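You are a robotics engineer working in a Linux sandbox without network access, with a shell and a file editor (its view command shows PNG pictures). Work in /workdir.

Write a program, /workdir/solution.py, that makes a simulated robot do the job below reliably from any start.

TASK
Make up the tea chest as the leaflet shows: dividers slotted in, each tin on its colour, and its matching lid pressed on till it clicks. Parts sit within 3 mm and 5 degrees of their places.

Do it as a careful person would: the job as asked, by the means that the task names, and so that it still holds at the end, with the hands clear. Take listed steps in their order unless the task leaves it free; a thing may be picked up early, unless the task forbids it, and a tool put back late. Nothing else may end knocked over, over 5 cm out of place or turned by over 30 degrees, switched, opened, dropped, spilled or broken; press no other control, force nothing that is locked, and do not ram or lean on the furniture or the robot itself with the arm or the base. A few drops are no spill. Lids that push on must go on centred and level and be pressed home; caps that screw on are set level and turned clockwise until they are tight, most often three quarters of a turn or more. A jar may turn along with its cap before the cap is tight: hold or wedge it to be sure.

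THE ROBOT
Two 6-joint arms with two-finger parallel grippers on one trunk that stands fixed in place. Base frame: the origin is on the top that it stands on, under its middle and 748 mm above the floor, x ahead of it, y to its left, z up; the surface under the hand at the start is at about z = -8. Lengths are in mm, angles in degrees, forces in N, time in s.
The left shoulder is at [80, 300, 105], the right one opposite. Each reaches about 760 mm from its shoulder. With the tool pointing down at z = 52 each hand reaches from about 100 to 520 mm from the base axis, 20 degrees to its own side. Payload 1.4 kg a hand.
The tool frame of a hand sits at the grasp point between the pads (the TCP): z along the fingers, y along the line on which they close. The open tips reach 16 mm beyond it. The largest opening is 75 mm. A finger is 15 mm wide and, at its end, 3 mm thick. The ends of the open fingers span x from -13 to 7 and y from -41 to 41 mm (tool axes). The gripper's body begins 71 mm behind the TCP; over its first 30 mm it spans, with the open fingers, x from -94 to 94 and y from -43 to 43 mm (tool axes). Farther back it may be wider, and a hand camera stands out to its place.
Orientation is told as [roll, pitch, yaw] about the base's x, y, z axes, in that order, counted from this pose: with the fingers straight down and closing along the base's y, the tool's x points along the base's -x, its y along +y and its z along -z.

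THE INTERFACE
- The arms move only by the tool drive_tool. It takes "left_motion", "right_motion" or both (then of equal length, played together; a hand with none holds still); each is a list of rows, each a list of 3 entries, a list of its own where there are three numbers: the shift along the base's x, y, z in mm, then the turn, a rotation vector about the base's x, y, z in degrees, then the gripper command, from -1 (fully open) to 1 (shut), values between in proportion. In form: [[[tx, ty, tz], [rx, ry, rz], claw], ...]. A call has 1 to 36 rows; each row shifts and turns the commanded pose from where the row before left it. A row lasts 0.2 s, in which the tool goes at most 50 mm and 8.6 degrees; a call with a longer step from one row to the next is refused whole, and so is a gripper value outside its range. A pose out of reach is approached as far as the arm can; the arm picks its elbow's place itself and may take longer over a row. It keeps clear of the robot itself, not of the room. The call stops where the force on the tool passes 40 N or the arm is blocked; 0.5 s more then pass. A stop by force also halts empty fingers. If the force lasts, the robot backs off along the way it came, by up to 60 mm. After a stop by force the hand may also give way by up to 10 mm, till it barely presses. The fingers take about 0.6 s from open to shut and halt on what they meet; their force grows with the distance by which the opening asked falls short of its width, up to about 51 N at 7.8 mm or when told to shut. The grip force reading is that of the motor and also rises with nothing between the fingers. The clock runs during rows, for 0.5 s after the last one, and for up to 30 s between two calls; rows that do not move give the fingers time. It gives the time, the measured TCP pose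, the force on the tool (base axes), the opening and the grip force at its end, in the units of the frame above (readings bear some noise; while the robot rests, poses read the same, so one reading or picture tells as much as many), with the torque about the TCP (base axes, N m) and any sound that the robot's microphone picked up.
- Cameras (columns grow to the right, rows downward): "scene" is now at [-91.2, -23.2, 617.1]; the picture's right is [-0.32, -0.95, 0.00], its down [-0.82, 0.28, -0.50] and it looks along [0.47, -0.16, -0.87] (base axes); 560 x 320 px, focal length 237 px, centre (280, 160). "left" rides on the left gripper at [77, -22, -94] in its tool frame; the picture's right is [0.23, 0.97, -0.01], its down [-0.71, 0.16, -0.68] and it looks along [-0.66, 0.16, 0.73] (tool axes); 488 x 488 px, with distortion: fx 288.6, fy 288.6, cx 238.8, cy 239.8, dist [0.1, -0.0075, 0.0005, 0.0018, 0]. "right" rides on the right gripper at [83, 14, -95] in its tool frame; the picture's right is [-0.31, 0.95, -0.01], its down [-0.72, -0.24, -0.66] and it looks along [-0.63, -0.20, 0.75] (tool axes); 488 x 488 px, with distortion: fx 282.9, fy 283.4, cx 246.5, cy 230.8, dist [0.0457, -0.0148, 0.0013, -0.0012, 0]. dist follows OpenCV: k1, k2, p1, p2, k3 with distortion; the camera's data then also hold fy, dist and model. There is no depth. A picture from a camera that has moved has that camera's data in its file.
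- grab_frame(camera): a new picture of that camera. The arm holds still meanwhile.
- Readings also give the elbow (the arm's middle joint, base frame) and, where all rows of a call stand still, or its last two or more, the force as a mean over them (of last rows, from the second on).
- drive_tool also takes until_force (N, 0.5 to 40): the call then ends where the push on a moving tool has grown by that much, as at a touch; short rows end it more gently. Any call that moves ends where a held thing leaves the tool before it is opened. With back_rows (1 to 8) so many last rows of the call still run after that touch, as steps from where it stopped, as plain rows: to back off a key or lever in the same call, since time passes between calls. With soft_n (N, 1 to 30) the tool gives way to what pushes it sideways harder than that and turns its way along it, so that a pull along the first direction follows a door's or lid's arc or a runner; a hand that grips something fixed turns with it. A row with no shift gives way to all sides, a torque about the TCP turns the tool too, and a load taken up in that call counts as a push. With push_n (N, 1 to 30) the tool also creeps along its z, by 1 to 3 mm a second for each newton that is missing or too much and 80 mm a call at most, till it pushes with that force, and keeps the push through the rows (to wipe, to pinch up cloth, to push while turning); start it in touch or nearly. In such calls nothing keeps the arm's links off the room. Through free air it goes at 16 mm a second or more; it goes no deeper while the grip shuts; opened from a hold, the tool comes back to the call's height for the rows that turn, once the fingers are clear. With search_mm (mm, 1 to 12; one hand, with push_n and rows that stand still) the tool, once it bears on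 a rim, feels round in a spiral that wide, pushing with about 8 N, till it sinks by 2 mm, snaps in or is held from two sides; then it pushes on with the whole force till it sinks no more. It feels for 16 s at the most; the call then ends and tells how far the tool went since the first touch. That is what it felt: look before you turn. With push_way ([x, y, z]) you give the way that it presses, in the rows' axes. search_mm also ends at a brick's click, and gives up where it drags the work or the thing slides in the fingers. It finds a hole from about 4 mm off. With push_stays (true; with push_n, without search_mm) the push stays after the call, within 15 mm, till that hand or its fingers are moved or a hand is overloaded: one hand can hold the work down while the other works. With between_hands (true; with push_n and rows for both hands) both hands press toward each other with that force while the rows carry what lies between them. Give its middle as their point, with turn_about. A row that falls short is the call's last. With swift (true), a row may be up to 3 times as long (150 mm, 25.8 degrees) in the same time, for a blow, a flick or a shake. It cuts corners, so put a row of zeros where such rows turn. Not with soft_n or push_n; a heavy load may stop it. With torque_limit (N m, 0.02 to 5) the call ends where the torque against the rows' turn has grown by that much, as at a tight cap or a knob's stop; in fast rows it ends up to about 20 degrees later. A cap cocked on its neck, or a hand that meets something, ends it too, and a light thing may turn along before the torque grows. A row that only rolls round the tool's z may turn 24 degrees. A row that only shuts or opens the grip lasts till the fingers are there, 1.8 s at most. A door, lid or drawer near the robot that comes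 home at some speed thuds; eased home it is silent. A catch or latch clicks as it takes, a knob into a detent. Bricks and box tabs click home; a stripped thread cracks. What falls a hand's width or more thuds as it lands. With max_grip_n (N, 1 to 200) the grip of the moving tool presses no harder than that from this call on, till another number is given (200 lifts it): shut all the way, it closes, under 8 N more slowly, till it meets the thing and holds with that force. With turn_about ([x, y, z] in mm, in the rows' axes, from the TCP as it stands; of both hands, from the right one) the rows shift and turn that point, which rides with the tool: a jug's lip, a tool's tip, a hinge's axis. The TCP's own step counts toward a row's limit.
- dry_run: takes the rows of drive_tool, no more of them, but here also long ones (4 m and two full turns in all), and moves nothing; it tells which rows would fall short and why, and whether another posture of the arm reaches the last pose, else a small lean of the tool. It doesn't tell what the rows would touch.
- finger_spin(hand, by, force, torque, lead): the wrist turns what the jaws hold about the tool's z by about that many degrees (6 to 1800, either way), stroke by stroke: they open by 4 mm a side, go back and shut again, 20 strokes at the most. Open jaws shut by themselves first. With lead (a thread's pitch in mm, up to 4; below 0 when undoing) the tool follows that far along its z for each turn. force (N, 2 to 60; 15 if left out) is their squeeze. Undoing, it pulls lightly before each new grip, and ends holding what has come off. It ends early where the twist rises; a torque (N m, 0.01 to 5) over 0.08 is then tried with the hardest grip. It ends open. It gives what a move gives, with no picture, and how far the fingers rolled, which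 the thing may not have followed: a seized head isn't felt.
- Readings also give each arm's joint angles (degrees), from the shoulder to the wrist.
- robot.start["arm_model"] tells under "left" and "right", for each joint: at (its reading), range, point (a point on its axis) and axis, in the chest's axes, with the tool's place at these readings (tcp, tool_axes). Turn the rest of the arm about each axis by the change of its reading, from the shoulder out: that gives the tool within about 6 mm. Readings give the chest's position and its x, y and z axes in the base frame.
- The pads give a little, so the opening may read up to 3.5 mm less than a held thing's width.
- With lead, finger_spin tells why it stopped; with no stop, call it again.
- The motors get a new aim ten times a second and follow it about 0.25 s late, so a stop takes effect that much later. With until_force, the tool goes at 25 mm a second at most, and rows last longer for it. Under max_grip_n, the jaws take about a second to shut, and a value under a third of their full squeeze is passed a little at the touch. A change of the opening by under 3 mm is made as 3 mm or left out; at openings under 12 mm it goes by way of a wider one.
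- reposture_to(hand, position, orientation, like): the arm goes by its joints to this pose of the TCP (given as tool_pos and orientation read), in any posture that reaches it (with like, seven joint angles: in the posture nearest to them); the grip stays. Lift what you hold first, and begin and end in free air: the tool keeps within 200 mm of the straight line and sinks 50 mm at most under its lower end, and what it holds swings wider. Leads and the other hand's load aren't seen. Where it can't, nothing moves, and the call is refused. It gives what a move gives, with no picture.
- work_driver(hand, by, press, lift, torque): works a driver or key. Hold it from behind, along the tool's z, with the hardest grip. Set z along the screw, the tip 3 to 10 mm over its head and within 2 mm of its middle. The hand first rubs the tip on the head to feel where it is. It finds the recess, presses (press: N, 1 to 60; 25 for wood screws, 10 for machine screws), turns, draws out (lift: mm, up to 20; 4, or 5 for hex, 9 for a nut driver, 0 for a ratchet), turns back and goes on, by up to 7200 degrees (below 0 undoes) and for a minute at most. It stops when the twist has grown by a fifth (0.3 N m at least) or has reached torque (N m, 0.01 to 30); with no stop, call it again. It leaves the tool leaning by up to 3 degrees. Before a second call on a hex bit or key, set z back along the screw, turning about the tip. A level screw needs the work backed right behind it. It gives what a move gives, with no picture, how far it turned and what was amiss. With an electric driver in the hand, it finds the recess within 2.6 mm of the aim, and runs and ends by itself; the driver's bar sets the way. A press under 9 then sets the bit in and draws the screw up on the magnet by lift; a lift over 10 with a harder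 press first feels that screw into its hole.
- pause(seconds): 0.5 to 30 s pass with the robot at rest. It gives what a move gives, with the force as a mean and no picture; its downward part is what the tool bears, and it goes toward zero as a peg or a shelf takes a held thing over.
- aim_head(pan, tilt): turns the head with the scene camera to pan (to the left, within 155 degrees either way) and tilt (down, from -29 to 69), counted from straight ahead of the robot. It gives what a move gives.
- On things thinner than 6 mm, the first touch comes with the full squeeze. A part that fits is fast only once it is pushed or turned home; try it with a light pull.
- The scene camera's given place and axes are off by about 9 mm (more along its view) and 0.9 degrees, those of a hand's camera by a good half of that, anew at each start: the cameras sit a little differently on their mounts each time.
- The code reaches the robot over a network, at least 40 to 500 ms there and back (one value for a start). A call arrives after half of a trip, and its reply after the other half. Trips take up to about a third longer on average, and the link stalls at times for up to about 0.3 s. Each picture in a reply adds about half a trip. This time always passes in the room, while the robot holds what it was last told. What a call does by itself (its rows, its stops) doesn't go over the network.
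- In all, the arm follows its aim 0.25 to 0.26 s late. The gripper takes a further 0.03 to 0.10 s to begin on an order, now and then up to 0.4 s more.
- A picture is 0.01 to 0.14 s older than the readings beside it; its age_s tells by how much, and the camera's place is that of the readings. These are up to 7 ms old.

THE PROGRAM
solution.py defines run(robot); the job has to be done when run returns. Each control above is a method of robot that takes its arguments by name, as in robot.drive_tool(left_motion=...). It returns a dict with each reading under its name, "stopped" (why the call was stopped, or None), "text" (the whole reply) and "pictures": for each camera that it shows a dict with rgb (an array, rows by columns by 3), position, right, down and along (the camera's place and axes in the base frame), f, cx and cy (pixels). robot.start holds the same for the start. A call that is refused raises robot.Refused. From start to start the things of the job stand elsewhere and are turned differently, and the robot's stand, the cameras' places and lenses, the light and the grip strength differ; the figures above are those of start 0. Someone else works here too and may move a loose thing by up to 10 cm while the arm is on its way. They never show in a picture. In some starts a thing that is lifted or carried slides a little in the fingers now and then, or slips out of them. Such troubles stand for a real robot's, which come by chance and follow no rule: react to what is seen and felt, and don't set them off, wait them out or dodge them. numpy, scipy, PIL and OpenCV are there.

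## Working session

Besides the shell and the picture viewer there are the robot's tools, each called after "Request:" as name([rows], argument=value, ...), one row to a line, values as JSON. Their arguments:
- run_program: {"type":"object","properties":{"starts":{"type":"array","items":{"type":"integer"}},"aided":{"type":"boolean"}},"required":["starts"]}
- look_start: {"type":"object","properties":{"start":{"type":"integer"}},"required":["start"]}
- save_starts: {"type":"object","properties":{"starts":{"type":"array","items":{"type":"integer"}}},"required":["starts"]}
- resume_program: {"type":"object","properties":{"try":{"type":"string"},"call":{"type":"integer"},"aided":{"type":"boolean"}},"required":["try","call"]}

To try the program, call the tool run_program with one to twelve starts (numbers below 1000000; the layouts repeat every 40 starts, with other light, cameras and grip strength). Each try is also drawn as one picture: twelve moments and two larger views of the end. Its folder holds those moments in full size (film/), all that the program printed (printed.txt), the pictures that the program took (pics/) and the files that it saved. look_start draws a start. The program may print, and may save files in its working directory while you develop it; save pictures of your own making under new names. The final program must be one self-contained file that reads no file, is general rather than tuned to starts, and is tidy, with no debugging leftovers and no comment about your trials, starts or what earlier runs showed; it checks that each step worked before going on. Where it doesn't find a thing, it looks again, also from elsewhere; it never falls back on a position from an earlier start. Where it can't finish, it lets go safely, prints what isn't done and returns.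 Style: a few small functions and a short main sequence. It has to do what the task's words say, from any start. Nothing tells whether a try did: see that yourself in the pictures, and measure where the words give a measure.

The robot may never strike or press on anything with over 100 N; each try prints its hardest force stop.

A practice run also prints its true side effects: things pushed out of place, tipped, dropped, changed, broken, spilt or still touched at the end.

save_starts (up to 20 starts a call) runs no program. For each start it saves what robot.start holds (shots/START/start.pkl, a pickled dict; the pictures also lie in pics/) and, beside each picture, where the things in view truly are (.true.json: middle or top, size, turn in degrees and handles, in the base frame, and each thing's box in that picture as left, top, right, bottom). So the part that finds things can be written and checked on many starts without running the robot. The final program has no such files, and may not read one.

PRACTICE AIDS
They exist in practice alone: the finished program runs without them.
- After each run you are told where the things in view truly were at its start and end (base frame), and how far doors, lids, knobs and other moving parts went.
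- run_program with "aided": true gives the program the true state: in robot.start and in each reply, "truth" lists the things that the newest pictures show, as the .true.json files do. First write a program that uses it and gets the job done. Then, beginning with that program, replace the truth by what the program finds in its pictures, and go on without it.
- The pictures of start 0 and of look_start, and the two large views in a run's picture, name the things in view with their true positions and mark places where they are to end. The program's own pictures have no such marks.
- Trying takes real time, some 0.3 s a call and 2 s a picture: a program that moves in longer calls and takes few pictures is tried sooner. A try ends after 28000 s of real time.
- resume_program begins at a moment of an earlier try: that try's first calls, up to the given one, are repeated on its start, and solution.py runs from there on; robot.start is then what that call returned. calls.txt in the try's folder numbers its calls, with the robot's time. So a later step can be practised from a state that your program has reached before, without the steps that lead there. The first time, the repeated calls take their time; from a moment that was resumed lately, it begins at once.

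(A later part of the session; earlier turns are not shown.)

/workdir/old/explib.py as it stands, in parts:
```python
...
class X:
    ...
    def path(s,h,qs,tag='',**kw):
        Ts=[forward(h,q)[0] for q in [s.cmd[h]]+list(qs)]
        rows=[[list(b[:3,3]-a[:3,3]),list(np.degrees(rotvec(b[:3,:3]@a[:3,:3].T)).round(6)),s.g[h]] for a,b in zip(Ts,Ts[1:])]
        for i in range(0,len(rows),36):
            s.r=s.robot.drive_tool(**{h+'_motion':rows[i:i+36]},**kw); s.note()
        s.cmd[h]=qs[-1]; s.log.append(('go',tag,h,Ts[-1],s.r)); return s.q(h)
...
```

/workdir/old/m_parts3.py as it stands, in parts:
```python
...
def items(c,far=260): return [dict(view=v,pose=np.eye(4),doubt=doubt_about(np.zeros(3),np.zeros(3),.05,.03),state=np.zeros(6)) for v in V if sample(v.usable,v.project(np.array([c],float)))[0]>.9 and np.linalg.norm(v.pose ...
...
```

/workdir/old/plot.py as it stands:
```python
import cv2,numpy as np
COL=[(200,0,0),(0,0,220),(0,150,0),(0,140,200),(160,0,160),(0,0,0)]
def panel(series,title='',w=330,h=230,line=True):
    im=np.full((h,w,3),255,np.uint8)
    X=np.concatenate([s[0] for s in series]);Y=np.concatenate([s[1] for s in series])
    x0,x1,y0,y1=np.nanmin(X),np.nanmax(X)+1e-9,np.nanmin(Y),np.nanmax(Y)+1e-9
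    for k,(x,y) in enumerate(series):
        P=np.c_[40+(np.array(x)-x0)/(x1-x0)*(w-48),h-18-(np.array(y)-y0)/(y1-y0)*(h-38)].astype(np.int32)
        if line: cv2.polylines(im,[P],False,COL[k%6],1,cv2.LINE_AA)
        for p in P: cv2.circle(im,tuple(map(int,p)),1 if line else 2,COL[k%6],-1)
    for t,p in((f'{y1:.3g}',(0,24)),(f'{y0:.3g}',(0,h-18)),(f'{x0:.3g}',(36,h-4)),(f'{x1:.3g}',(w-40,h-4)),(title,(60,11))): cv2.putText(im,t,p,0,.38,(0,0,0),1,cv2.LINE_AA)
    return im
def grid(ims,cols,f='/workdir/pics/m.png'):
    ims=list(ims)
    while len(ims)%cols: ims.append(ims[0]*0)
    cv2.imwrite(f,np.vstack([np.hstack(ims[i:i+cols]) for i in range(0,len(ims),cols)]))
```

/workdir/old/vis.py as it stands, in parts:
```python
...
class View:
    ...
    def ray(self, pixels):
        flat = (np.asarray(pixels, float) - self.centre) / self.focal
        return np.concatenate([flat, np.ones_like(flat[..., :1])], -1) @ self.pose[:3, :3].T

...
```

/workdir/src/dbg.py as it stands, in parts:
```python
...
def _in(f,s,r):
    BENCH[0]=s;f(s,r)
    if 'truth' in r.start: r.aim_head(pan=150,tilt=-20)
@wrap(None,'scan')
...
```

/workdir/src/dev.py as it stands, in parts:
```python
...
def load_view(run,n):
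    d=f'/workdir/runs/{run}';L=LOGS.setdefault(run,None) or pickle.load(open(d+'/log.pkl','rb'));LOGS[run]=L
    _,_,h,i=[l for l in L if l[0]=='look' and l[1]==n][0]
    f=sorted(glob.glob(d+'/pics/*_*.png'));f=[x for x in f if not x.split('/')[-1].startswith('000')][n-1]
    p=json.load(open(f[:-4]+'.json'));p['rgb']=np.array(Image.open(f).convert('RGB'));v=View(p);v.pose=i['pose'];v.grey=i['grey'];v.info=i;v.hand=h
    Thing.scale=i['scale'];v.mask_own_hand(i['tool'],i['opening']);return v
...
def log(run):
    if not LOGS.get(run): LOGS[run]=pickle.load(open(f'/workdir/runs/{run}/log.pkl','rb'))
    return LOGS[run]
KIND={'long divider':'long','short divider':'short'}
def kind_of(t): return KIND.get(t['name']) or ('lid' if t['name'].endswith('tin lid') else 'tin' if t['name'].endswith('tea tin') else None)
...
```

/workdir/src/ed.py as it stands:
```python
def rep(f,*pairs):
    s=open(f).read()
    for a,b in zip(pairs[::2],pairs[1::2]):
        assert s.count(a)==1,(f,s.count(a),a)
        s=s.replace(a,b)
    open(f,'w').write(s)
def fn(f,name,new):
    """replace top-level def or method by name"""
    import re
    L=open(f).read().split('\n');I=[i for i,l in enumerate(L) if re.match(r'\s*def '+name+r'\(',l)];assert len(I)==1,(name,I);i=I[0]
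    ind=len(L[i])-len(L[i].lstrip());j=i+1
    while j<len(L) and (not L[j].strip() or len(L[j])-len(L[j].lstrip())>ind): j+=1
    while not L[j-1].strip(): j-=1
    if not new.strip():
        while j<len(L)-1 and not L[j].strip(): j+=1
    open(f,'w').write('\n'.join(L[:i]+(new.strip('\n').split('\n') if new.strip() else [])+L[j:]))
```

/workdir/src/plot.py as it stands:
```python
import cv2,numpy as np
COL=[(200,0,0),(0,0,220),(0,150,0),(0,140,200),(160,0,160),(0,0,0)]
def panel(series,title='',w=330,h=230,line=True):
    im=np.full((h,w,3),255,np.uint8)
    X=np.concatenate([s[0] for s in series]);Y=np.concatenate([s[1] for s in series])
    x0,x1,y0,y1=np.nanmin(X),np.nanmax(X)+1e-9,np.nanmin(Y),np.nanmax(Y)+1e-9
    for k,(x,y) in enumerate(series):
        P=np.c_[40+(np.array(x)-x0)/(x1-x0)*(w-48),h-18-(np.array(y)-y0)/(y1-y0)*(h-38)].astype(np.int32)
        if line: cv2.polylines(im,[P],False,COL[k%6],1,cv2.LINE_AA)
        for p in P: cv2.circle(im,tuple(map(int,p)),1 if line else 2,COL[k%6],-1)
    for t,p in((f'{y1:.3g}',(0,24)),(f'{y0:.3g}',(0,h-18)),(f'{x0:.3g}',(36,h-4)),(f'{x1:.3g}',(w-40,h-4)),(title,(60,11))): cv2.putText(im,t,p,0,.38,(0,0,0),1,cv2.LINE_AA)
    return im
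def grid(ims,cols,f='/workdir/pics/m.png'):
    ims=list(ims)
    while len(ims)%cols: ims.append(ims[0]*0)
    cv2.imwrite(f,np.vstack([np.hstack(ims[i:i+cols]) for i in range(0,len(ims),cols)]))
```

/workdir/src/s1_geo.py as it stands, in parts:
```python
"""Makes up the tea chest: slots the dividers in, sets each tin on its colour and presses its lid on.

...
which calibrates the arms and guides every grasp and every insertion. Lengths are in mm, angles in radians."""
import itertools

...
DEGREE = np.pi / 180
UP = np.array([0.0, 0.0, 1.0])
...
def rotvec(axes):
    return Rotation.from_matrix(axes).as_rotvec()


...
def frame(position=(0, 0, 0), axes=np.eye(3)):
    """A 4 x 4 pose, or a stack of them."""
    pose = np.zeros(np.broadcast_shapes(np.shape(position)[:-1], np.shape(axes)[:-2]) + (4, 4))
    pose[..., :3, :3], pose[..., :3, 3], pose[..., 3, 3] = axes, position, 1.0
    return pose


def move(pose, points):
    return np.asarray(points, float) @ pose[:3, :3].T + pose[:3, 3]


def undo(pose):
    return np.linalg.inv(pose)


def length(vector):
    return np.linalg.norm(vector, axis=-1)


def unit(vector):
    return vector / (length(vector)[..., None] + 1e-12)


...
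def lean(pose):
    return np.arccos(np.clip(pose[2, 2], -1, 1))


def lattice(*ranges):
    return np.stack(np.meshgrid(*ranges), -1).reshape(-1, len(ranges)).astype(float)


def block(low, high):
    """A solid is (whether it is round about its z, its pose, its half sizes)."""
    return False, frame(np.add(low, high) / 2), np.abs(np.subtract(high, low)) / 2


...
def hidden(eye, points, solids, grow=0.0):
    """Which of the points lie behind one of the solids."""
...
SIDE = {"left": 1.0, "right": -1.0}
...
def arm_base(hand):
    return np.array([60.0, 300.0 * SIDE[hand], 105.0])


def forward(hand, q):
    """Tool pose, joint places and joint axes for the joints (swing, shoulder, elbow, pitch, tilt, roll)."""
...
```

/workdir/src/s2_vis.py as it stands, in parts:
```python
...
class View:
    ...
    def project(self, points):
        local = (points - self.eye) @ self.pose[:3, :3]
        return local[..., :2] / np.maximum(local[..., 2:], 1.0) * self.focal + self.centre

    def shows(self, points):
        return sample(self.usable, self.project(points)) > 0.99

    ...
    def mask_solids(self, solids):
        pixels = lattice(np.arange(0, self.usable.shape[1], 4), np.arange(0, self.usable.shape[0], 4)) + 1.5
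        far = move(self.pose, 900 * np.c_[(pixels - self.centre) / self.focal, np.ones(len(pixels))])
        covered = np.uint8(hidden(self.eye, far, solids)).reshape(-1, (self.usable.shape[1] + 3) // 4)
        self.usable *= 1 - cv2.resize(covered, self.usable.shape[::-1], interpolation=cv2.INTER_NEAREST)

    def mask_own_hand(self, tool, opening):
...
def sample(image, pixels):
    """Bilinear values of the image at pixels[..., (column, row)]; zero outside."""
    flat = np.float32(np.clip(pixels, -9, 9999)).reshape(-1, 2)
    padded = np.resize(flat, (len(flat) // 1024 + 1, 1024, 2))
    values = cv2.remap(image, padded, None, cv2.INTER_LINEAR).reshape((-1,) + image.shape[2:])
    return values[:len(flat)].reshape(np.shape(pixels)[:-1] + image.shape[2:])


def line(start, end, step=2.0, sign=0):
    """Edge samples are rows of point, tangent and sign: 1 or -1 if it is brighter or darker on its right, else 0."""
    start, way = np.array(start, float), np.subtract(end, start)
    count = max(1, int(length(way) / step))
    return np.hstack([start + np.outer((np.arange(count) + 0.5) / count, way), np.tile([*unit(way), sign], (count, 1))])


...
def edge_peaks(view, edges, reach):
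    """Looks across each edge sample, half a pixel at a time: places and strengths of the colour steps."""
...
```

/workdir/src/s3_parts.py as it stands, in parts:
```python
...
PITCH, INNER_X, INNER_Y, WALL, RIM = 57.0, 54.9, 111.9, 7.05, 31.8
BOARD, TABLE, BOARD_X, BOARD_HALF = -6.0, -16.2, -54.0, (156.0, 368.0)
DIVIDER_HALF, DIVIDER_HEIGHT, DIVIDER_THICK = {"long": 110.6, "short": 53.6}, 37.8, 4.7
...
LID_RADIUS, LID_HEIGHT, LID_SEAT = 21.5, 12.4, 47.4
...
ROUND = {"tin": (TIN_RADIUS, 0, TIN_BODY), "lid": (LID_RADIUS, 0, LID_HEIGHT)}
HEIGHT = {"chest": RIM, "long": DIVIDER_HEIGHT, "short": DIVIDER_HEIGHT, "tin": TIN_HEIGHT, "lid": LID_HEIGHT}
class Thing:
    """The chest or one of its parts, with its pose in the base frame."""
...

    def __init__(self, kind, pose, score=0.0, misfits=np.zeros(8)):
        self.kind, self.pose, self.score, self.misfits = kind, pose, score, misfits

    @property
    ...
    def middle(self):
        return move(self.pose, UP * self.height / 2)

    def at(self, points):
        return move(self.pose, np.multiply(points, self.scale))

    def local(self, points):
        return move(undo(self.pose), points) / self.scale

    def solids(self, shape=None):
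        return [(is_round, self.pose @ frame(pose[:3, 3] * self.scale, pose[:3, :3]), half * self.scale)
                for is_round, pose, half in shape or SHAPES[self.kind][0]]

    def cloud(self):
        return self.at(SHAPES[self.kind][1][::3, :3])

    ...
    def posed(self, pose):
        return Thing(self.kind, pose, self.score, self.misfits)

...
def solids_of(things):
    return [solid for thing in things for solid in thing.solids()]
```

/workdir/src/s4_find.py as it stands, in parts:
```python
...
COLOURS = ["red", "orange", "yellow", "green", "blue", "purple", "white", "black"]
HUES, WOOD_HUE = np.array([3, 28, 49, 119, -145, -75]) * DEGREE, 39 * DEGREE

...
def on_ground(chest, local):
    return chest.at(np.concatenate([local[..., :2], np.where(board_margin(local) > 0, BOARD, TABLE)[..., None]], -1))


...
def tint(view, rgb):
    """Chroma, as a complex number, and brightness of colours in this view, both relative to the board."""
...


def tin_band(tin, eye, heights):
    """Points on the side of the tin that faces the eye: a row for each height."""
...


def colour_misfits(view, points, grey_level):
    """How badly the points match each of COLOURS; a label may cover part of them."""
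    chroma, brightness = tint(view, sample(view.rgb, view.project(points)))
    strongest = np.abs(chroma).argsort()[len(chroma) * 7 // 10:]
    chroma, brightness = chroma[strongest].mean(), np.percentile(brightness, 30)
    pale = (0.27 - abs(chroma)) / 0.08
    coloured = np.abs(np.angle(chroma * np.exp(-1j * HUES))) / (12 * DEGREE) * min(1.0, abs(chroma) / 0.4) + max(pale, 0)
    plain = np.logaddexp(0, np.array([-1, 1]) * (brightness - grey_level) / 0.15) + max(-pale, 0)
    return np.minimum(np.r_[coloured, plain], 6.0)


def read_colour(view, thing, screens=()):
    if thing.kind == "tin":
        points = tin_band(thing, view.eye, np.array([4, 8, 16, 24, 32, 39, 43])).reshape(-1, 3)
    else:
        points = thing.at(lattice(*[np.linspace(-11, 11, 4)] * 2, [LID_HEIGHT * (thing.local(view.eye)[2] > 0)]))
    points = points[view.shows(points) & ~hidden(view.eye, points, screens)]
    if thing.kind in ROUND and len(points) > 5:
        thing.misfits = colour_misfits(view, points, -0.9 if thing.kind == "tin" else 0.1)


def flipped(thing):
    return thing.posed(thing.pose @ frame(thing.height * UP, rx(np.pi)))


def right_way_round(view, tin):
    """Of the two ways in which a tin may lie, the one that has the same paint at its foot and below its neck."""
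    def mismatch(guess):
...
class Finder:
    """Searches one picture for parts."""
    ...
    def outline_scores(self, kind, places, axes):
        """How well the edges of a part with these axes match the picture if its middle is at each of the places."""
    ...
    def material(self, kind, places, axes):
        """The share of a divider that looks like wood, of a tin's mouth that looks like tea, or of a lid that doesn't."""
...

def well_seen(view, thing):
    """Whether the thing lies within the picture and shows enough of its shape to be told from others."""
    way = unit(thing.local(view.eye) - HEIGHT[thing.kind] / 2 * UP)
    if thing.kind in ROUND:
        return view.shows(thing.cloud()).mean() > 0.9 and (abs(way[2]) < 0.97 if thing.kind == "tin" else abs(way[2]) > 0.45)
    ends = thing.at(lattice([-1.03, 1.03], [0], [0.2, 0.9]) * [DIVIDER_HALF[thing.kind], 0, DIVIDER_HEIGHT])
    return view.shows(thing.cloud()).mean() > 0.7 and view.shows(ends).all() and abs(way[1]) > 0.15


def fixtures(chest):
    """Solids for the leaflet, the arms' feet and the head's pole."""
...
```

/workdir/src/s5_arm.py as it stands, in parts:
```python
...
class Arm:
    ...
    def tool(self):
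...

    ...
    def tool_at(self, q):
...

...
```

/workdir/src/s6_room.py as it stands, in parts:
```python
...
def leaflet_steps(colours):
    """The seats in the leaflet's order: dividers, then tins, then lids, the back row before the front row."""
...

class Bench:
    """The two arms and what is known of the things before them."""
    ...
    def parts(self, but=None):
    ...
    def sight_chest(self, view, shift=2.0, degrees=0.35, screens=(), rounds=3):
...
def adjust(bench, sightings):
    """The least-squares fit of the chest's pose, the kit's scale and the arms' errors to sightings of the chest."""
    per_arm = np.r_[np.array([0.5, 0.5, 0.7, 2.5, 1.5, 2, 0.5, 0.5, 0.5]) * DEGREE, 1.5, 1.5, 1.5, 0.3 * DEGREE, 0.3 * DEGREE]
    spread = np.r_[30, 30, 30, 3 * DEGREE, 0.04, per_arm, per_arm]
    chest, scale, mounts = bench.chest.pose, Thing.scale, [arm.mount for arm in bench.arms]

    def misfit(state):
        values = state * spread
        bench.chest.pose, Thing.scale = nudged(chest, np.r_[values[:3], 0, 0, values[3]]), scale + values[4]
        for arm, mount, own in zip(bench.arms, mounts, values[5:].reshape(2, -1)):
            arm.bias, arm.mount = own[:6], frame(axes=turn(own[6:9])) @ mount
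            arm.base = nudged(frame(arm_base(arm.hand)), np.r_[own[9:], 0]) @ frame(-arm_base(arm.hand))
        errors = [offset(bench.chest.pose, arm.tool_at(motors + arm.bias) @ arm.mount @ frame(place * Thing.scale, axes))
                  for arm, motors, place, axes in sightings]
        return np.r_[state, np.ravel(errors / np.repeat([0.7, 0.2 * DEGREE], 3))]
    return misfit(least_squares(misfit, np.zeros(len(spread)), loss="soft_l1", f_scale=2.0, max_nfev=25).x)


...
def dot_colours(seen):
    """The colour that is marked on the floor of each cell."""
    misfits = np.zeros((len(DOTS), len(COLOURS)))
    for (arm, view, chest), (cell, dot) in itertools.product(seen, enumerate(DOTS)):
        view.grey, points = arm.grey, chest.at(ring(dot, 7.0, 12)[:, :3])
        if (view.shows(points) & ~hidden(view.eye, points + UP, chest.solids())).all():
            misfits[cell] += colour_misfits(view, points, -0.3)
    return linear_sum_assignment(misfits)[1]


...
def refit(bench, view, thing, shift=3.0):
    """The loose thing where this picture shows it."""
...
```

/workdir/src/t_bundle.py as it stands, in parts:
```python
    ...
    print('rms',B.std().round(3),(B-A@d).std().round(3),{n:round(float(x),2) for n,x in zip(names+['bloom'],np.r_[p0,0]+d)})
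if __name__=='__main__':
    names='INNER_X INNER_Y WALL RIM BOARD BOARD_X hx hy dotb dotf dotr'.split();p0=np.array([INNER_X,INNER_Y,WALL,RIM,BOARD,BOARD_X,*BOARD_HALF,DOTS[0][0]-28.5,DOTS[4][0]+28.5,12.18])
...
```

```bash
cd /workdir/src; grep -h "calib" ../runs/016*/dbg.txt | sed -n '2~2p' | cut -c1-200; python - <<'E'
from ed import *
rep('s4_find.py','''HUES, WOOD_HUE = np.array([3, 28, 49, 119, -145, -75]) * DEGREE, 39 * DEGREE''',
'''# Chroma and brightness of these paints on the side of a standing tin; see tint.
PAINTS = [0.65, 0.68, 0.76, 0.36, 0.45, 0.28, 0.05, 0.02] * np.exp(1j * np.radians([3, 29, 49, 120, -147, -76, 40, 40]))
SHADES = np.array([-0.88, -0.68, -0.53, -0.97, -0.85, -0.75, -0.2, -1.15])
WOOD_HUE = 39 * DEGREE''')
fn('s4_find.py','colour_misfits','''
def colour_misfits(view, points, vividness=1.3, light=0.65):
    """How badly the points match each of COLOURS; paint that faces up looks more vivid and lighter than PAINTS."""
    chroma, brightness = tint(view, sample(view.rgb, view.project(points)))
    size = np.abs(PAINTS) * vividness
    error = (np.median(chroma.real) + 1j * np.median(chroma.imag)) * np.exp(-1j * np.angle(PAINTS)) - size
    errors = error.real / (0.05 + 0.25 * size), error.imag / (0.05 + 0.04 * size), (np.median(brightness) - SHADES - light) / 0.3
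    return 3 * np.log1p(np.square(errors).sum(0) / 6)
''')
fn('s4_find.py','read_colour','''
def read_colour(view, thing, screens=()):
    """Adds what this picture tells of the thing's colour. Seen at a grazing angle, the paint fades."""
    along = unit(thing.local(view.eye) - HEIGHT[thing.kind] / 2 * UP)[2]
    if thing.kind == "tin":
        points = tin_band(thing, view.eye, np.array([7, 39, 41.5, 44])).reshape(-1, 3)
        fade, upward = np.clip(4 * abs(along) - 3, 0, 1) ** 1.5, 0.6 * np.sin(lean(thing.pose))
    else:
        points = thing.at(lattice(*[np.linspace(-11, 11, 4)] * 2, [LID_HEIGHT * (along > 0)]))
        fade, upward = np.clip(1.2 - 2 * abs(along), 0, 1), 1.0
    shown = view.shows(points) & ~hidden(view.eye, points, screens, 1.5)
    if thing.kind in ROUND and shown.sum() > 5:
        weight = (1.02 - fade) ** 2 * shown.mean() * 250 / length(view.eye - thing.middle)
        misfits = colour_misfits(view, points[shown], (1 - 0.66 * fade) * (1 + 0.35 * upward), 0.45 * fade + 0.65 * upward)
        thing.readings = thing.readings + np.r_[misfits, 1] * weight
''')
rep('s3_parts.py','''    def __init__(self, kind, pose, score=0.0, misfits=np.zeros(8)):
        self.kind, self.pose, self.score, self.misfits = kind, pose, score, misfits
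''','''    def __init__(self, kind, pose, score=0.0):
        self.kind, self.pose, self.score = kind, pose, score
        self.readings, self.sure = np.full(9, 1e-3), False

    @property
    def misfits(self):
        """How badly it matches each colour: readings holds their weighted sums and the sum of the weights."""
        return self.readings[:-1] / self.readings[-1]
''','''        return Thing(self.kind, pose, self.score, self.misfits)''','''        twin = copy.copy(self)
        twin.pose = pose
        return twin''','47.4\nCELLS','47.9\nCELLS')
rep('s1_geo.py','import itertools','import copy\nimport itertools')
rep('s6_room.py','colour_misfits(view, points, -0.3)','colour_misfits(view, points)')
rep('s4_find.py','def well_seen(','''def runs_on(view, divider):
    """Whether the long edges of a supposed divider go on past one of its ends."""
    end, half = DIVIDER_HALF[divider.kind], DIVIDER_THICK / 2
    upper = sorted(lattice([0], [-half, half], [0, DIVIDER_HEIGHT]), key=lambda corner: -divider.at(corner)[2])[:2]
    for side in (1, -1):
        edges = np.vstack([line(divider.at(c + [side * (end + 6), 0, 0]), divider.at(c + [side * (end + 20), 0, 0])) for c in upper])
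        if edge_peaks(view, edges, 1)[1].max(1).mean() > 0.62:
            return True
    return False


def well_seen(''')
fn('s6_room.py','scan','''
def scan(bench, view):
    """Brings the list of loose parts up to date with a picture."""
    chest = bench.chest
    view.mask_solids(fixtures(chest) + chest.solids([block((-62, -119, BOARD), (62, 119, RIM))])
                     + solids_of(seat.thing for seat in bench.seats if seat.thing))
    ground = on_ground(chest, lattice(np.arange(-440, 290, 4), np.arange(-610, 611, 4)))
    ground = ground[(length(ground - view.eye) < 480) & (unit(ground - view.eye)[:, 2] < -0.42)]
    finder, kinds = Finder(view), {seat.kind for seat in bench.seats if not seat.thing}
    guesses = [guess for kind in sorted(kinds) for guess in finder.guesses(kind, ground, 14 if kind in ROUND else 5)]
    due = [old for old in bench.loose if well_seen(view, old) and length(ground - old.middle).min() < 32
           and hidden(view.eye, old.cloud(), solids_of(bench.parts(old))).mean() < 0.1]
    found = [refit(bench, view, guess) for guess in due + guesses if view.shows(guess.cloud()).mean() > 0.55]
    for thing in found:
        thing.sure = well_seen(view, thing)
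        thing.score = (thing.score + finder.outline_scores(thing.kind, thing.middle[None], thing.pose[:3, :3])[0]) / 2
    return found, finder
''')
E
cat > t_scan.py <<'E'
from dev import *
from s8_job import *
import sys,time
from multiprocessing import Pool
def nm(t): return (COLOURS[t.misfits.argmin()]+' ' if t.kind in ROUND else '')+t.kind
def bench_of(run,n=15):
    v=load_view(run,n);b=Bench.__new__(Bench);b.chest=Thing('chest',v.info['chest']);b.loose=[];b.seats=leaflet_steps([0,4,2,7,5,6,3,1]);return b
def truths(run,n):
    T={}
    for l in sorted([l for l in log(run) if l[0]=='truth'],key=lambda l:-abs(l[2]-n)):
        for t in l[1]:
            if t['name']=='short divider':
                for k in list(T):
                    if k[0]==t['name'] and length(np.subtract(k[1],t['centre']))<20: del T[k]
                T[(t['name'],tuple(t['centre']))]=t
            else: T[(t['name'],0)]=t
    return list(T.values())
def match(t,T,off):
    c=[x for x in T if kind_of(x)==t.kind and length(t.middle-off-x['centre'])<12]
    if c and abs(lean(t.pose)/DEGREE-c[0]['tilt'])<30: return c[0]
def one(run):
    b=bench_of(run);R=[]
    for n in range(15,35):
        v=load_view(run,n);T=truths(run,n);c=[t for t in T if t['name']=='tea chest'][0];off=b.chest.at([0,0,12.9])-c['centre']
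        found,f=scan(b,v)
        for t in found: R.append((run,n,t,match(t,T,off),t.kind in DIVIDER_HALF and runs_on(v,t),f.material(t.kind,t.middle[None],t.pose[:3,:3])[0],f.outline_scores(t.kind,t.middle[None],t.pose[:3,:3])[0]))
    print(run,off,len(T),flush=True)
    return R
if __name__=='__main__':
    cv2.setNumThreads(1)
    with Pool(2) as p: R=sum(p.map(one,[d.split('/')[-1] for d in sorted(glob.glob('../runs/016*'))]),[])
    pickle.dump(R,open('/tmp/R.pkl','wb'))
E
export OMP_NUM_THREADS=1 OPENBLAS_NUM_THREADS=1; time python t_scan.py
```

```text
[109s p14] calib scale 1.0036 [ 438.54 -206.29    7.96] 14 rms [0.37 0.37 0.34 0.1  0.1  0.09] [-0.44  0.05  0.28 -3.55  0.06  0.22] [-0.95  0.07  0.55 -1.48 -0.19  3.  ]
[112s p14] calib scale 1.0541 [409.74 -75.44   9.96] 14 rms [0.86 0.46 0.5  0.09 0.14 0.12] [-2.68  0.28 -0.69 -4.22 -1.16  3.86] [-1.77 -0.14 -0.08  2.82  1.75 -2.29]
[104s p14] calib scale 1.0106 [402.73 -25.31  17.41] 14 rms [0.5  0.42 0.36 0.1  0.11 0.09] [-0.61  0.09 -0.32 -0.48  1.08  3.4 ] [-0.3   0.19 -0.04  1.86  2.01 -0.7 ]
[102s p14] calib scale 0.9957 [408.75 -22.61  12.77] 14 rms [1.13 0.63 0.39 0.13 0.1  0.09] [ 1.92  0.26 -0.01  6.09 -0.8  -0.32] [ 1.41  0.37 -0.06  0.19 -0.93  4.19]
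[104s p14] calib scale 1.0188 [431.95  93.91   6.71] 14 rms [0.43 0.46 0.29 0.12 0.17 0.08] [ 0.61  0.37  0.02 -2.53  2.12  4.86] [-0.02  0.31  0.14 -2.55  1.31 -2.45]
[109s p14] calib scale 0.9843 [ 400.68 -121.25   12.24] 14 rms [0.57 0.57 0.34 0.1  0.11 0.1 ] [-0.27 -0.15  0.15 -0.42  2.7  -3.11] [-2.46  0.16 -0.08  3.55 -2.79  3.34]
[103s p14] calib scale 1.0384 [425.95  64.73  12.35] 14 rms [0.46 0.28 0.54 0.16 0.2  0.09] [-0.75  0.33 -0.27  1.88 -0.24 -1.43] [ 0.57  0.3   0.05  3.29  3.29 -1.06]
[127s p14] calib scale 1.0365 [ 460.26 -171.67   13.01] 14 rms [0.62 0.53 0.59 0.11 0.14 0.13] [-0.2   0.25 -0.17 -0.34 -1.66  1.07] [ 0.42  0.39 -0.39 -0.82  0.95 -0.42]
[102s p14] calib scale 1.0445 [441.51 220.95  12.6 ] 14 rms [0.57 0.48 0.44 0.11 0.16 0.1 ] [ 0.34  0.13 -0.01 -0.33 -1.47  0.06] [ 0.44  0.05  0.14 -2.75 -0.87  1.61]
[104s p14] calib scale 0.985 [402.13   1.33  11.55] 14 rms [0.32 0.55 0.32 0.1  0.11 0.09] [-0.3   0.42 -0.13 -2.1   0.49  1.13] [-1.66  0.87  0.27 -0.12 -2.2   1.39]multiprocessing.pool.RemoteTraceback: 
"""
Traceback (most recent call last):
  File "/workdir/src/t_scan.py", line 24, in one
    v=load_view(run,n);T=truths(run,n);c=[t for t in T if t['name']=='tea chest'][0];off=b.chest.at([0,0,12.9])-c['centre']
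                                         ~~~~~~~~~~~~~~~~~~~~~~~~~~~~~~~~~~~~~~~~^^^
IndexError: list index out of range
"""

The above exception was the direct cause of the following exception:

Traceback (most recent call last):
  File "/workdir/src/t_scan.py", line 31, in <module>
    with Pool(2) as p: R=sum(p.map(one,[d.split('/')[-1] for d in sorted(glob.glob('../runs/016*'))]),[])
                             ~~~~~^^^^^^^^^^^^^^^^^^^^^^^^^^^^^^^^^^^^^^^^^^^^^^^^^^^^^^^^^^^^^^^^^^^
IndexError: list index out of range

real	0m0.660s
user	0m0.665s
sys	0m0.077s
```

```bash
cd /workdir/src; python - <<'E'
from ed import *
fn('t_scan.py','one','''
def one(run):
    b=bench_of(run);R=[];O={'left':[],'right':[]}
    for n in range(15,35):
        v=load_view(run,n);T=truths(run,n)
        found,f=scan(b,v)
        for t in found:
            R.append([run,n,t,(T,v.hand),t.kind in DIVIDER_HALF and runs_on(v,t),f.material(t.kind,t.middle[None],t.pose[:3,:3])[0],f.outline_scores(t.kind,t.middle[None],t.pose[:3,:3])[0]])
            O[v.hand]+=[t.middle-x['centre'] for x in T if kind_of(x)==t.kind and length(t.middle-x['centre'])<25 and t.score>.75]
    O={h:np.median(o,0) for h,o in O.items()}
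    for r in R: r[3]=match(r[2],r[3][0],O[r[3][1]])
    print(run,O,len([t for t in T if kind_of(t)]),flush=True);pickle.dump(O,open(f'../runs/{run}/off.pkl','wb'))
    return R
''')
E
export OMP_NUM_THREADS=1 OPENBLAS_NUM_THREADS=1; time python t_scan.py; cat > t2.py <<'E'
from dev import *
R=pickle.load(open('/tmp/R.pkl','rb'))
for kind in ('long','short','tin','lid'):
  for ly in (0,1):
    for sure in (1,0):
        X=[r for r in R if r[2].kind==kind and (lean(r[2].pose)>.8)==ly and r[2].sure==sure]
        o=[]
        for ok in (1,0):
            Y=[r for r in X if bool(r[3])==ok]
            if Y: o.append(f"{'T' if ok else 'F'} {len(Y)} runs_on {sum(r[4] for r in Y)} sc {np.percentile([r[2].score for r in Y if not r[4]] or [0],[2,10,50] if ok else [50,90,98])} mat {np.percentile([r[5] for r in Y],[3,50])}")
        print(kind,'lying' if ly else 'up','sure' if sure else 'part',*o)
E
python t2.py
```

```text
016_start53 {'left': array([ 1.86, -4.97,  1.28]), 'right': array([-1.07, -4.21,  1.17])} 16
016_start40 {'left': array([ 9.1 , -1.37, -0.32]), 'right': array([ 5.34, -1.63, -0.26])} 16
016_start55 {'left': array([-16.97,  11.24,   2.83]), 'right': array([-4.47,  7.58,  3.15])} 18
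016_start45 {'left': array([ 15.51, -11.44,  -0.45]), 'right': array([ 2.35, -9.26, -0.52])} 16
016_start58 {'left': array([11.76, -1.05, -1.11]), 'right': array([11.  , -2.22, -1.34])} 16
016_start65 {'left': array([-4.54, -4.79,  3.81]), 'right': array([-9.77, -4.15,  3.35])} 16
016_start62 {'left': array([-3.26, -5.97,  3.76]), 'right': array([-11.55,  -7.16,   3.89])} 16
016_start67 {'left': array([4.12, 1.88, 1.71]), 'right': array([5.74, 1.05, 1.16])} 16
016_start70 {'left': array([ 1.92,  8.36, -1.12]), 'right': array([ 6.09,  5.52, -2.  ])} 16
016_start74 {'left': array([ 7.28, -1.04, -0.34]), 'right': array([ 3.86, -1.74, -0.71])} 17
long up sure T 18 runs_on 1 sc [0.71 0.72 0.78] mat [0.98 1.  ] F 39 runs_on 21 sc [0.52 0.63 0.67] mat [0.72 0.91]
long up part T 39 runs_on 1 sc [0.6  0.65 0.72] mat [0.7  0.96] F 385 runs_on 238 sc [0.6  0.73 0.77] mat [0.13 0.88]
long lying sure F 7 runs_on 1 sc [0.46 0.51 0.53] mat [0.79 0.96]
long lying part F 9 runs_on 0 sc [0.48 0.51 0.53] mat [0.73 0.89]
short up sure T 47 runs_on 3 sc [0.63 0.71 0.77] mat [0.93 1.  ] F 89 runs_on 80 sc [0.58 0.76 0.76] mat [0.73 1.  ]
short up part T 88 runs_on 8 sc [0.62 0.67 0.76] mat [0.81 1.  ] F 417 runs_on 325 sc [0.65 0.76 0.83] mat [0.11 0.94]
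short lying sure F 9 runs_on 2 sc [0.48 0.53 0.54] mat [0.7  0.91]
short lying part F 6 runs_on 1 sc [0.44 0.46 0.47] mat [0.58 0.79]
tin up sure T 291 runs_on 0 sc [0.58 0.73 0.82] mat [1. 1.] F 28 runs_on 0 sc [0.82 0.88 0.9 ] mat [1. 1.]
tin up part T 146 runs_on 0 sc [0.61 0.68 0.76] mat [0.87 1.  ] F 13 runs_on 0 sc [0.74 0.78 0.79] mat [0.85 1.  ]
tin lying sure T 41 runs_on 0 sc [0.51 0.62 0.72] mat [1. 1.] F 533 runs_on 0 sc [0.48 0.6  0.65] mat [1. 1.]
tin lying part T 16 runs_on 0 sc [0.63 0.66 0.7 ] mat [1. 1.] F 214 runs_on 0 sc [0.5  0.61 0.66] mat [1. 1.]
lid up sure T 153 runs_on 0 sc [0.68 0.8  0.88] mat [1. 1.] F 395 runs_on 0 sc [0.6  0.9  0.93] mat [0.64 1.  ]
lid up part T 38 runs_on 0 sc [0.68 0.72 0.8 ] mat [1. 1.] F 92 runs_on 0 sc [0.66 0.8  0.86] mat [0.6 1. ]
lid lying sure F 281 runs_on 0 sc [0.53 0.61 0.67] mat [0.88 1.  ]
lid lying part F 1311 runs_on 0 sc [0.56 0.66 0.74] mat [0. 1.]
real	4m9.266s
user	7m2.589s
sys	0m6.888s
```

```bash
cd /workdir/src; python - <<'E'
from ed import *
rep('dbg.py',"r.aim_head(pan=150,tilt=-20)","r.aim_head(pan=150,tilt=-20);r.grab_frame(camera='scene')")
E
cat > t_cal.py <<'E'
from dev import *
from s8_job import *
import s6_room,os,inspect
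from t_scan import bench_of
R=pickle.load(open('/tmp/R.pkl','rb'));runs=sorted({r[0] for r in R})
class A(Arm):
    def __init__(s,h): s.hand=h
src=inspect.getsource(adjust)
def go(pr,noise='[0.7, 0.2 * DEGREE]'):
  s=src.replace("np.r_[np.array([0.5, 0.5, 0.7, 2.5, 1.5, 2, 0.5, 0.5, 0.5]) * DEGREE, 1.5, 1.5, 1.5, 0.3 * DEGREE, 0.3 * DEGREE]",f"np.array({pr})*np.r_[[DEGREE]*9,1,1,1,DEGREE,DEGREE]").replace('[0.7, 0.2 * DEGREE]',noise);g=dict(vars(s6_room));exec(s,g);OUT=[];BI=[]
  for run in runs:
    L=log(run);LK={l[1]:l for l in L if l[0]=='look'};b=bench_of(run);b.arms=[A(h) for h in SIDE];AR={a.hand:a for a in b.arms}
    f=f'/tmp/si_{run}.pkl'
    if not os.path.exists(f):
        si=[];M={h:[l[3] for n,l in LK.items() if l[2]==h and n>14] for h in SIDE}
        for n in range(1,15):
            v=load_view(run,n);i=M[v.hand][0];Thing.scale=i['scale'];bias=i['q']-i['motors'];base=i['tool']@undo(forward(v.hand,i['q'])[0]);tool=base@forward(v.hand,v.info['motors']+bias)[0]
            v.pose=tool@i['mount'];v.mask_own_hand(tool,v.info['opening']);c=b.sight_chest(v,1.5,.3);p=undo(v.pose)@c.pose;si.append((v.hand,v.info['motors'],p[:3,3]/Thing.scale,p[:3,:3]))
        pickle.dump(si,open(f,'wb'))
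    si=pickle.load(open(f,'rb'))
    for a in b.arms: x=[l[3]['mount'] for l in LK.values() if l[2]==a.hand];a.mount=frame(x[-1][:3,3],x[0][:3,:3])
    r=g['adjust'](b,[(AR[h],*x) for h,*x in si]);E=[]
    for _,n,t,m,*_ in [r for r in R if r[0]==run and r[3] and r[2].sure and r[2].score>.75]:
        i=LK[n][3];a=AR[LK[n][2]];cam=a.tool_at(i['motors']+a.bias)@a.mount;ray=cam[:3,:3]@move(undo(i['pose']),t.middle);z=t.middle[2]-i['chest'][2,3]+b.chest.pose[2,3]
        E.append(cam[:3,3]+ray*(z-cam[2,3])/ray[2]-m['centre'])
    E=np.array(E);OUT.append(np.r_[np.median(E,0),np.sqrt(((E-np.median(E,0))[:,:2]**2).sum(1).mean())]);BI+=[np.r_[a.bias/DEGREE,move(a.base,arm_base(a.hand))-arm_base(a.hand),rotvec(a.base[:3,:3])[:2]/DEGREE] for a in b.arms]
  OUT=np.array(OUT);print(pr,noise,'\n  mean',OUT.mean(0),'std',OUT.std(0),'\n  bias',np.mean(BI,0),np.std(BI,0),flush=True)
go([0.5, 0.5, 0.7, 2.5, 1.5, 2, 0.5, 0.5, 0.5,1.5,1.5,1.5,.3,.3])
go([1.5, 1, 1.5, 3, 2, 2.5, 0.5, 0.5, 0.5,1.5,1.5,1.5,.3,.3])
go([.5, .5, .7, 3, 2, 2.5, 0.5, 0.5, 0.5,6,6,3,.3,.3])
go([.5, 2, 3, 3, 2, 2.5, 0.5, 0.5, 0.5,1.5,1.5,1.5,.3,.3])
go([.3, .3, .3, 3, 2, 2.5, 0.5, 0.5, 0.5,10,10,3,.3,.3])
E
export OMP_NUM_THREADS=1 OPENBLAS_NUM_THREADS=1; time python t_cal.py
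```

```text
[0.5, 0.5, 0.7, 2.5, 1.5, 2, 0.5, 0.5, 0.5, 1.5, 1.5, 1.5, 0.3, 0.3] [0.7, 0.2 * DEGREE] 
  mean [ 2.81 -1.07  0.14  5.56] std [7.33 5.81 1.5  2.41] 
  bias [-0.35  0.26  0.   -0.18  0.18  0.83 -0.    0.    0.    0.06 -0.45] [1.14 0.22 0.28 2.56 1.65 2.45 1.03 1.61 0.93 0.4  0.24]
[1.5, 1, 1.5, 3, 2, 2.5, 0.5, 0.5, 0.5, 1.5, 1.5, 1.5, 0.3, 0.3] [0.7, 0.2 * DEGREE] 
  mean [ 3.1  -1.36  0.07  6.19] std [7.62 6.51 1.7  2.86] 
  bias [-0.41  0.32 -0.01 -0.19  0.17  0.84 -0.    0.    0.    0.05 -0.47] [1.31 0.25 0.35 2.58 1.66 2.47 0.2  1.57 0.94 0.37 0.25]
[0.5, 0.5, 0.7, 3, 2, 2.5, 0.5, 0.5, 0.5, 6, 6, 3, 0.3, 0.3] [0.7, 0.2 * DEGREE] 
  mean [2.27 0.15 0.14 3.26] std [6.97 3.06 1.37 0.51] 
  bias [-0.1   0.26 -0.02 -0.17  0.18  0.85 -0.02 -0.03  0.    0.06 -0.45] [0.5  0.21 0.27 2.63 1.65 2.52 5.53 2.34 1.7  0.41 0.24]
[0.5, 2, 3, 3, 2, 2.5, 0.5, 0.5, 0.5, 1.5, 1.5, 1.5, 0.3, 0.3] [0.7, 0.2 * DEGREE] 
  mean [ 2.93 -1.05  0.1   5.55] std [7.39 5.81 1.72 2.42] 
  bias [-0.35  0.33 -0.02 -0.18  0.18  0.84 -0.    0.    0.    0.06 -0.48] [1.14 0.27 0.37 2.57 1.65 2.47 1.03 1.6  0.91 0.37 0.26]
[0.3, 0.3, 0.3, 3, 2, 2.5, 0.5, 0.5, 0.5, 10, 10, 3, 0.3, 0.3] [0.7, 0.2 * DEGREE] 
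  mean [2.05 0.42 0.15 2.97] std [6.85 2.85 1.19 0.52] 
  bias [-0.03  0.19  0.01 -0.17  0.18  0.85 -0.06 -0.09  0.    0.06 -0.42] [0.4  0.17 0.13 2.61 1.65 2.53 6.45 2.57 1.57 0.44 0.23]
real	0m47.684s
user	0m48.019s
sys	0m0.212s
```

```bash
cd /workdir; ls; ls src; wc -l src/*.py; cat build.sh
```

```text
__pycache__
build.sh
old
pics
runs
shots
solution.py
src
start0
tools
dbg.py
dev.py
ed.py
fake.py
plot.py
s1_geo.py
s2_vis.py
s3_parts.py
s4_find.py
s5_arm.py
s6_room.py
s7_plan.py
s8_job.py
show.py
t.py
t2.py
t3.py
t_bundle.py
t_cal.py
t_find.py
t_scan.py
x1.py
x2.py
x3.py
   88 src/dbg.py
   41 src/dev.py
   16 src/ed.py
    7 src/fake.py
   16 src/plot.py
  217 src/s1_geo.py
  186 src/s2_vis.py
  124 src/s3_parts.py
  218 src/s4_find.py
  190 src/s5_arm.py
  236 src/s6_room.py
  110 src/s7_plan.py
  180 src/s8_job.py
   13 src/show.py
   14 src/t.py
   11 src/t2.py
   14 src/t3.py
   24 src/t_bundle.py
   32 src/t_cal.py
   16 src/t_find.py
   36 src/t_scan.py
   16 src/x1.py
   13 src/x2.py
   11 src/x3.py
 1829 total
#!/bin/bash
# usage: build.sh files...   (in src)
cd /workdir/src; cat "$@" | grep -v '#DEV$' > ../solution.py; python -m py_compile ../solution.py && wc -l ../solution.py
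```

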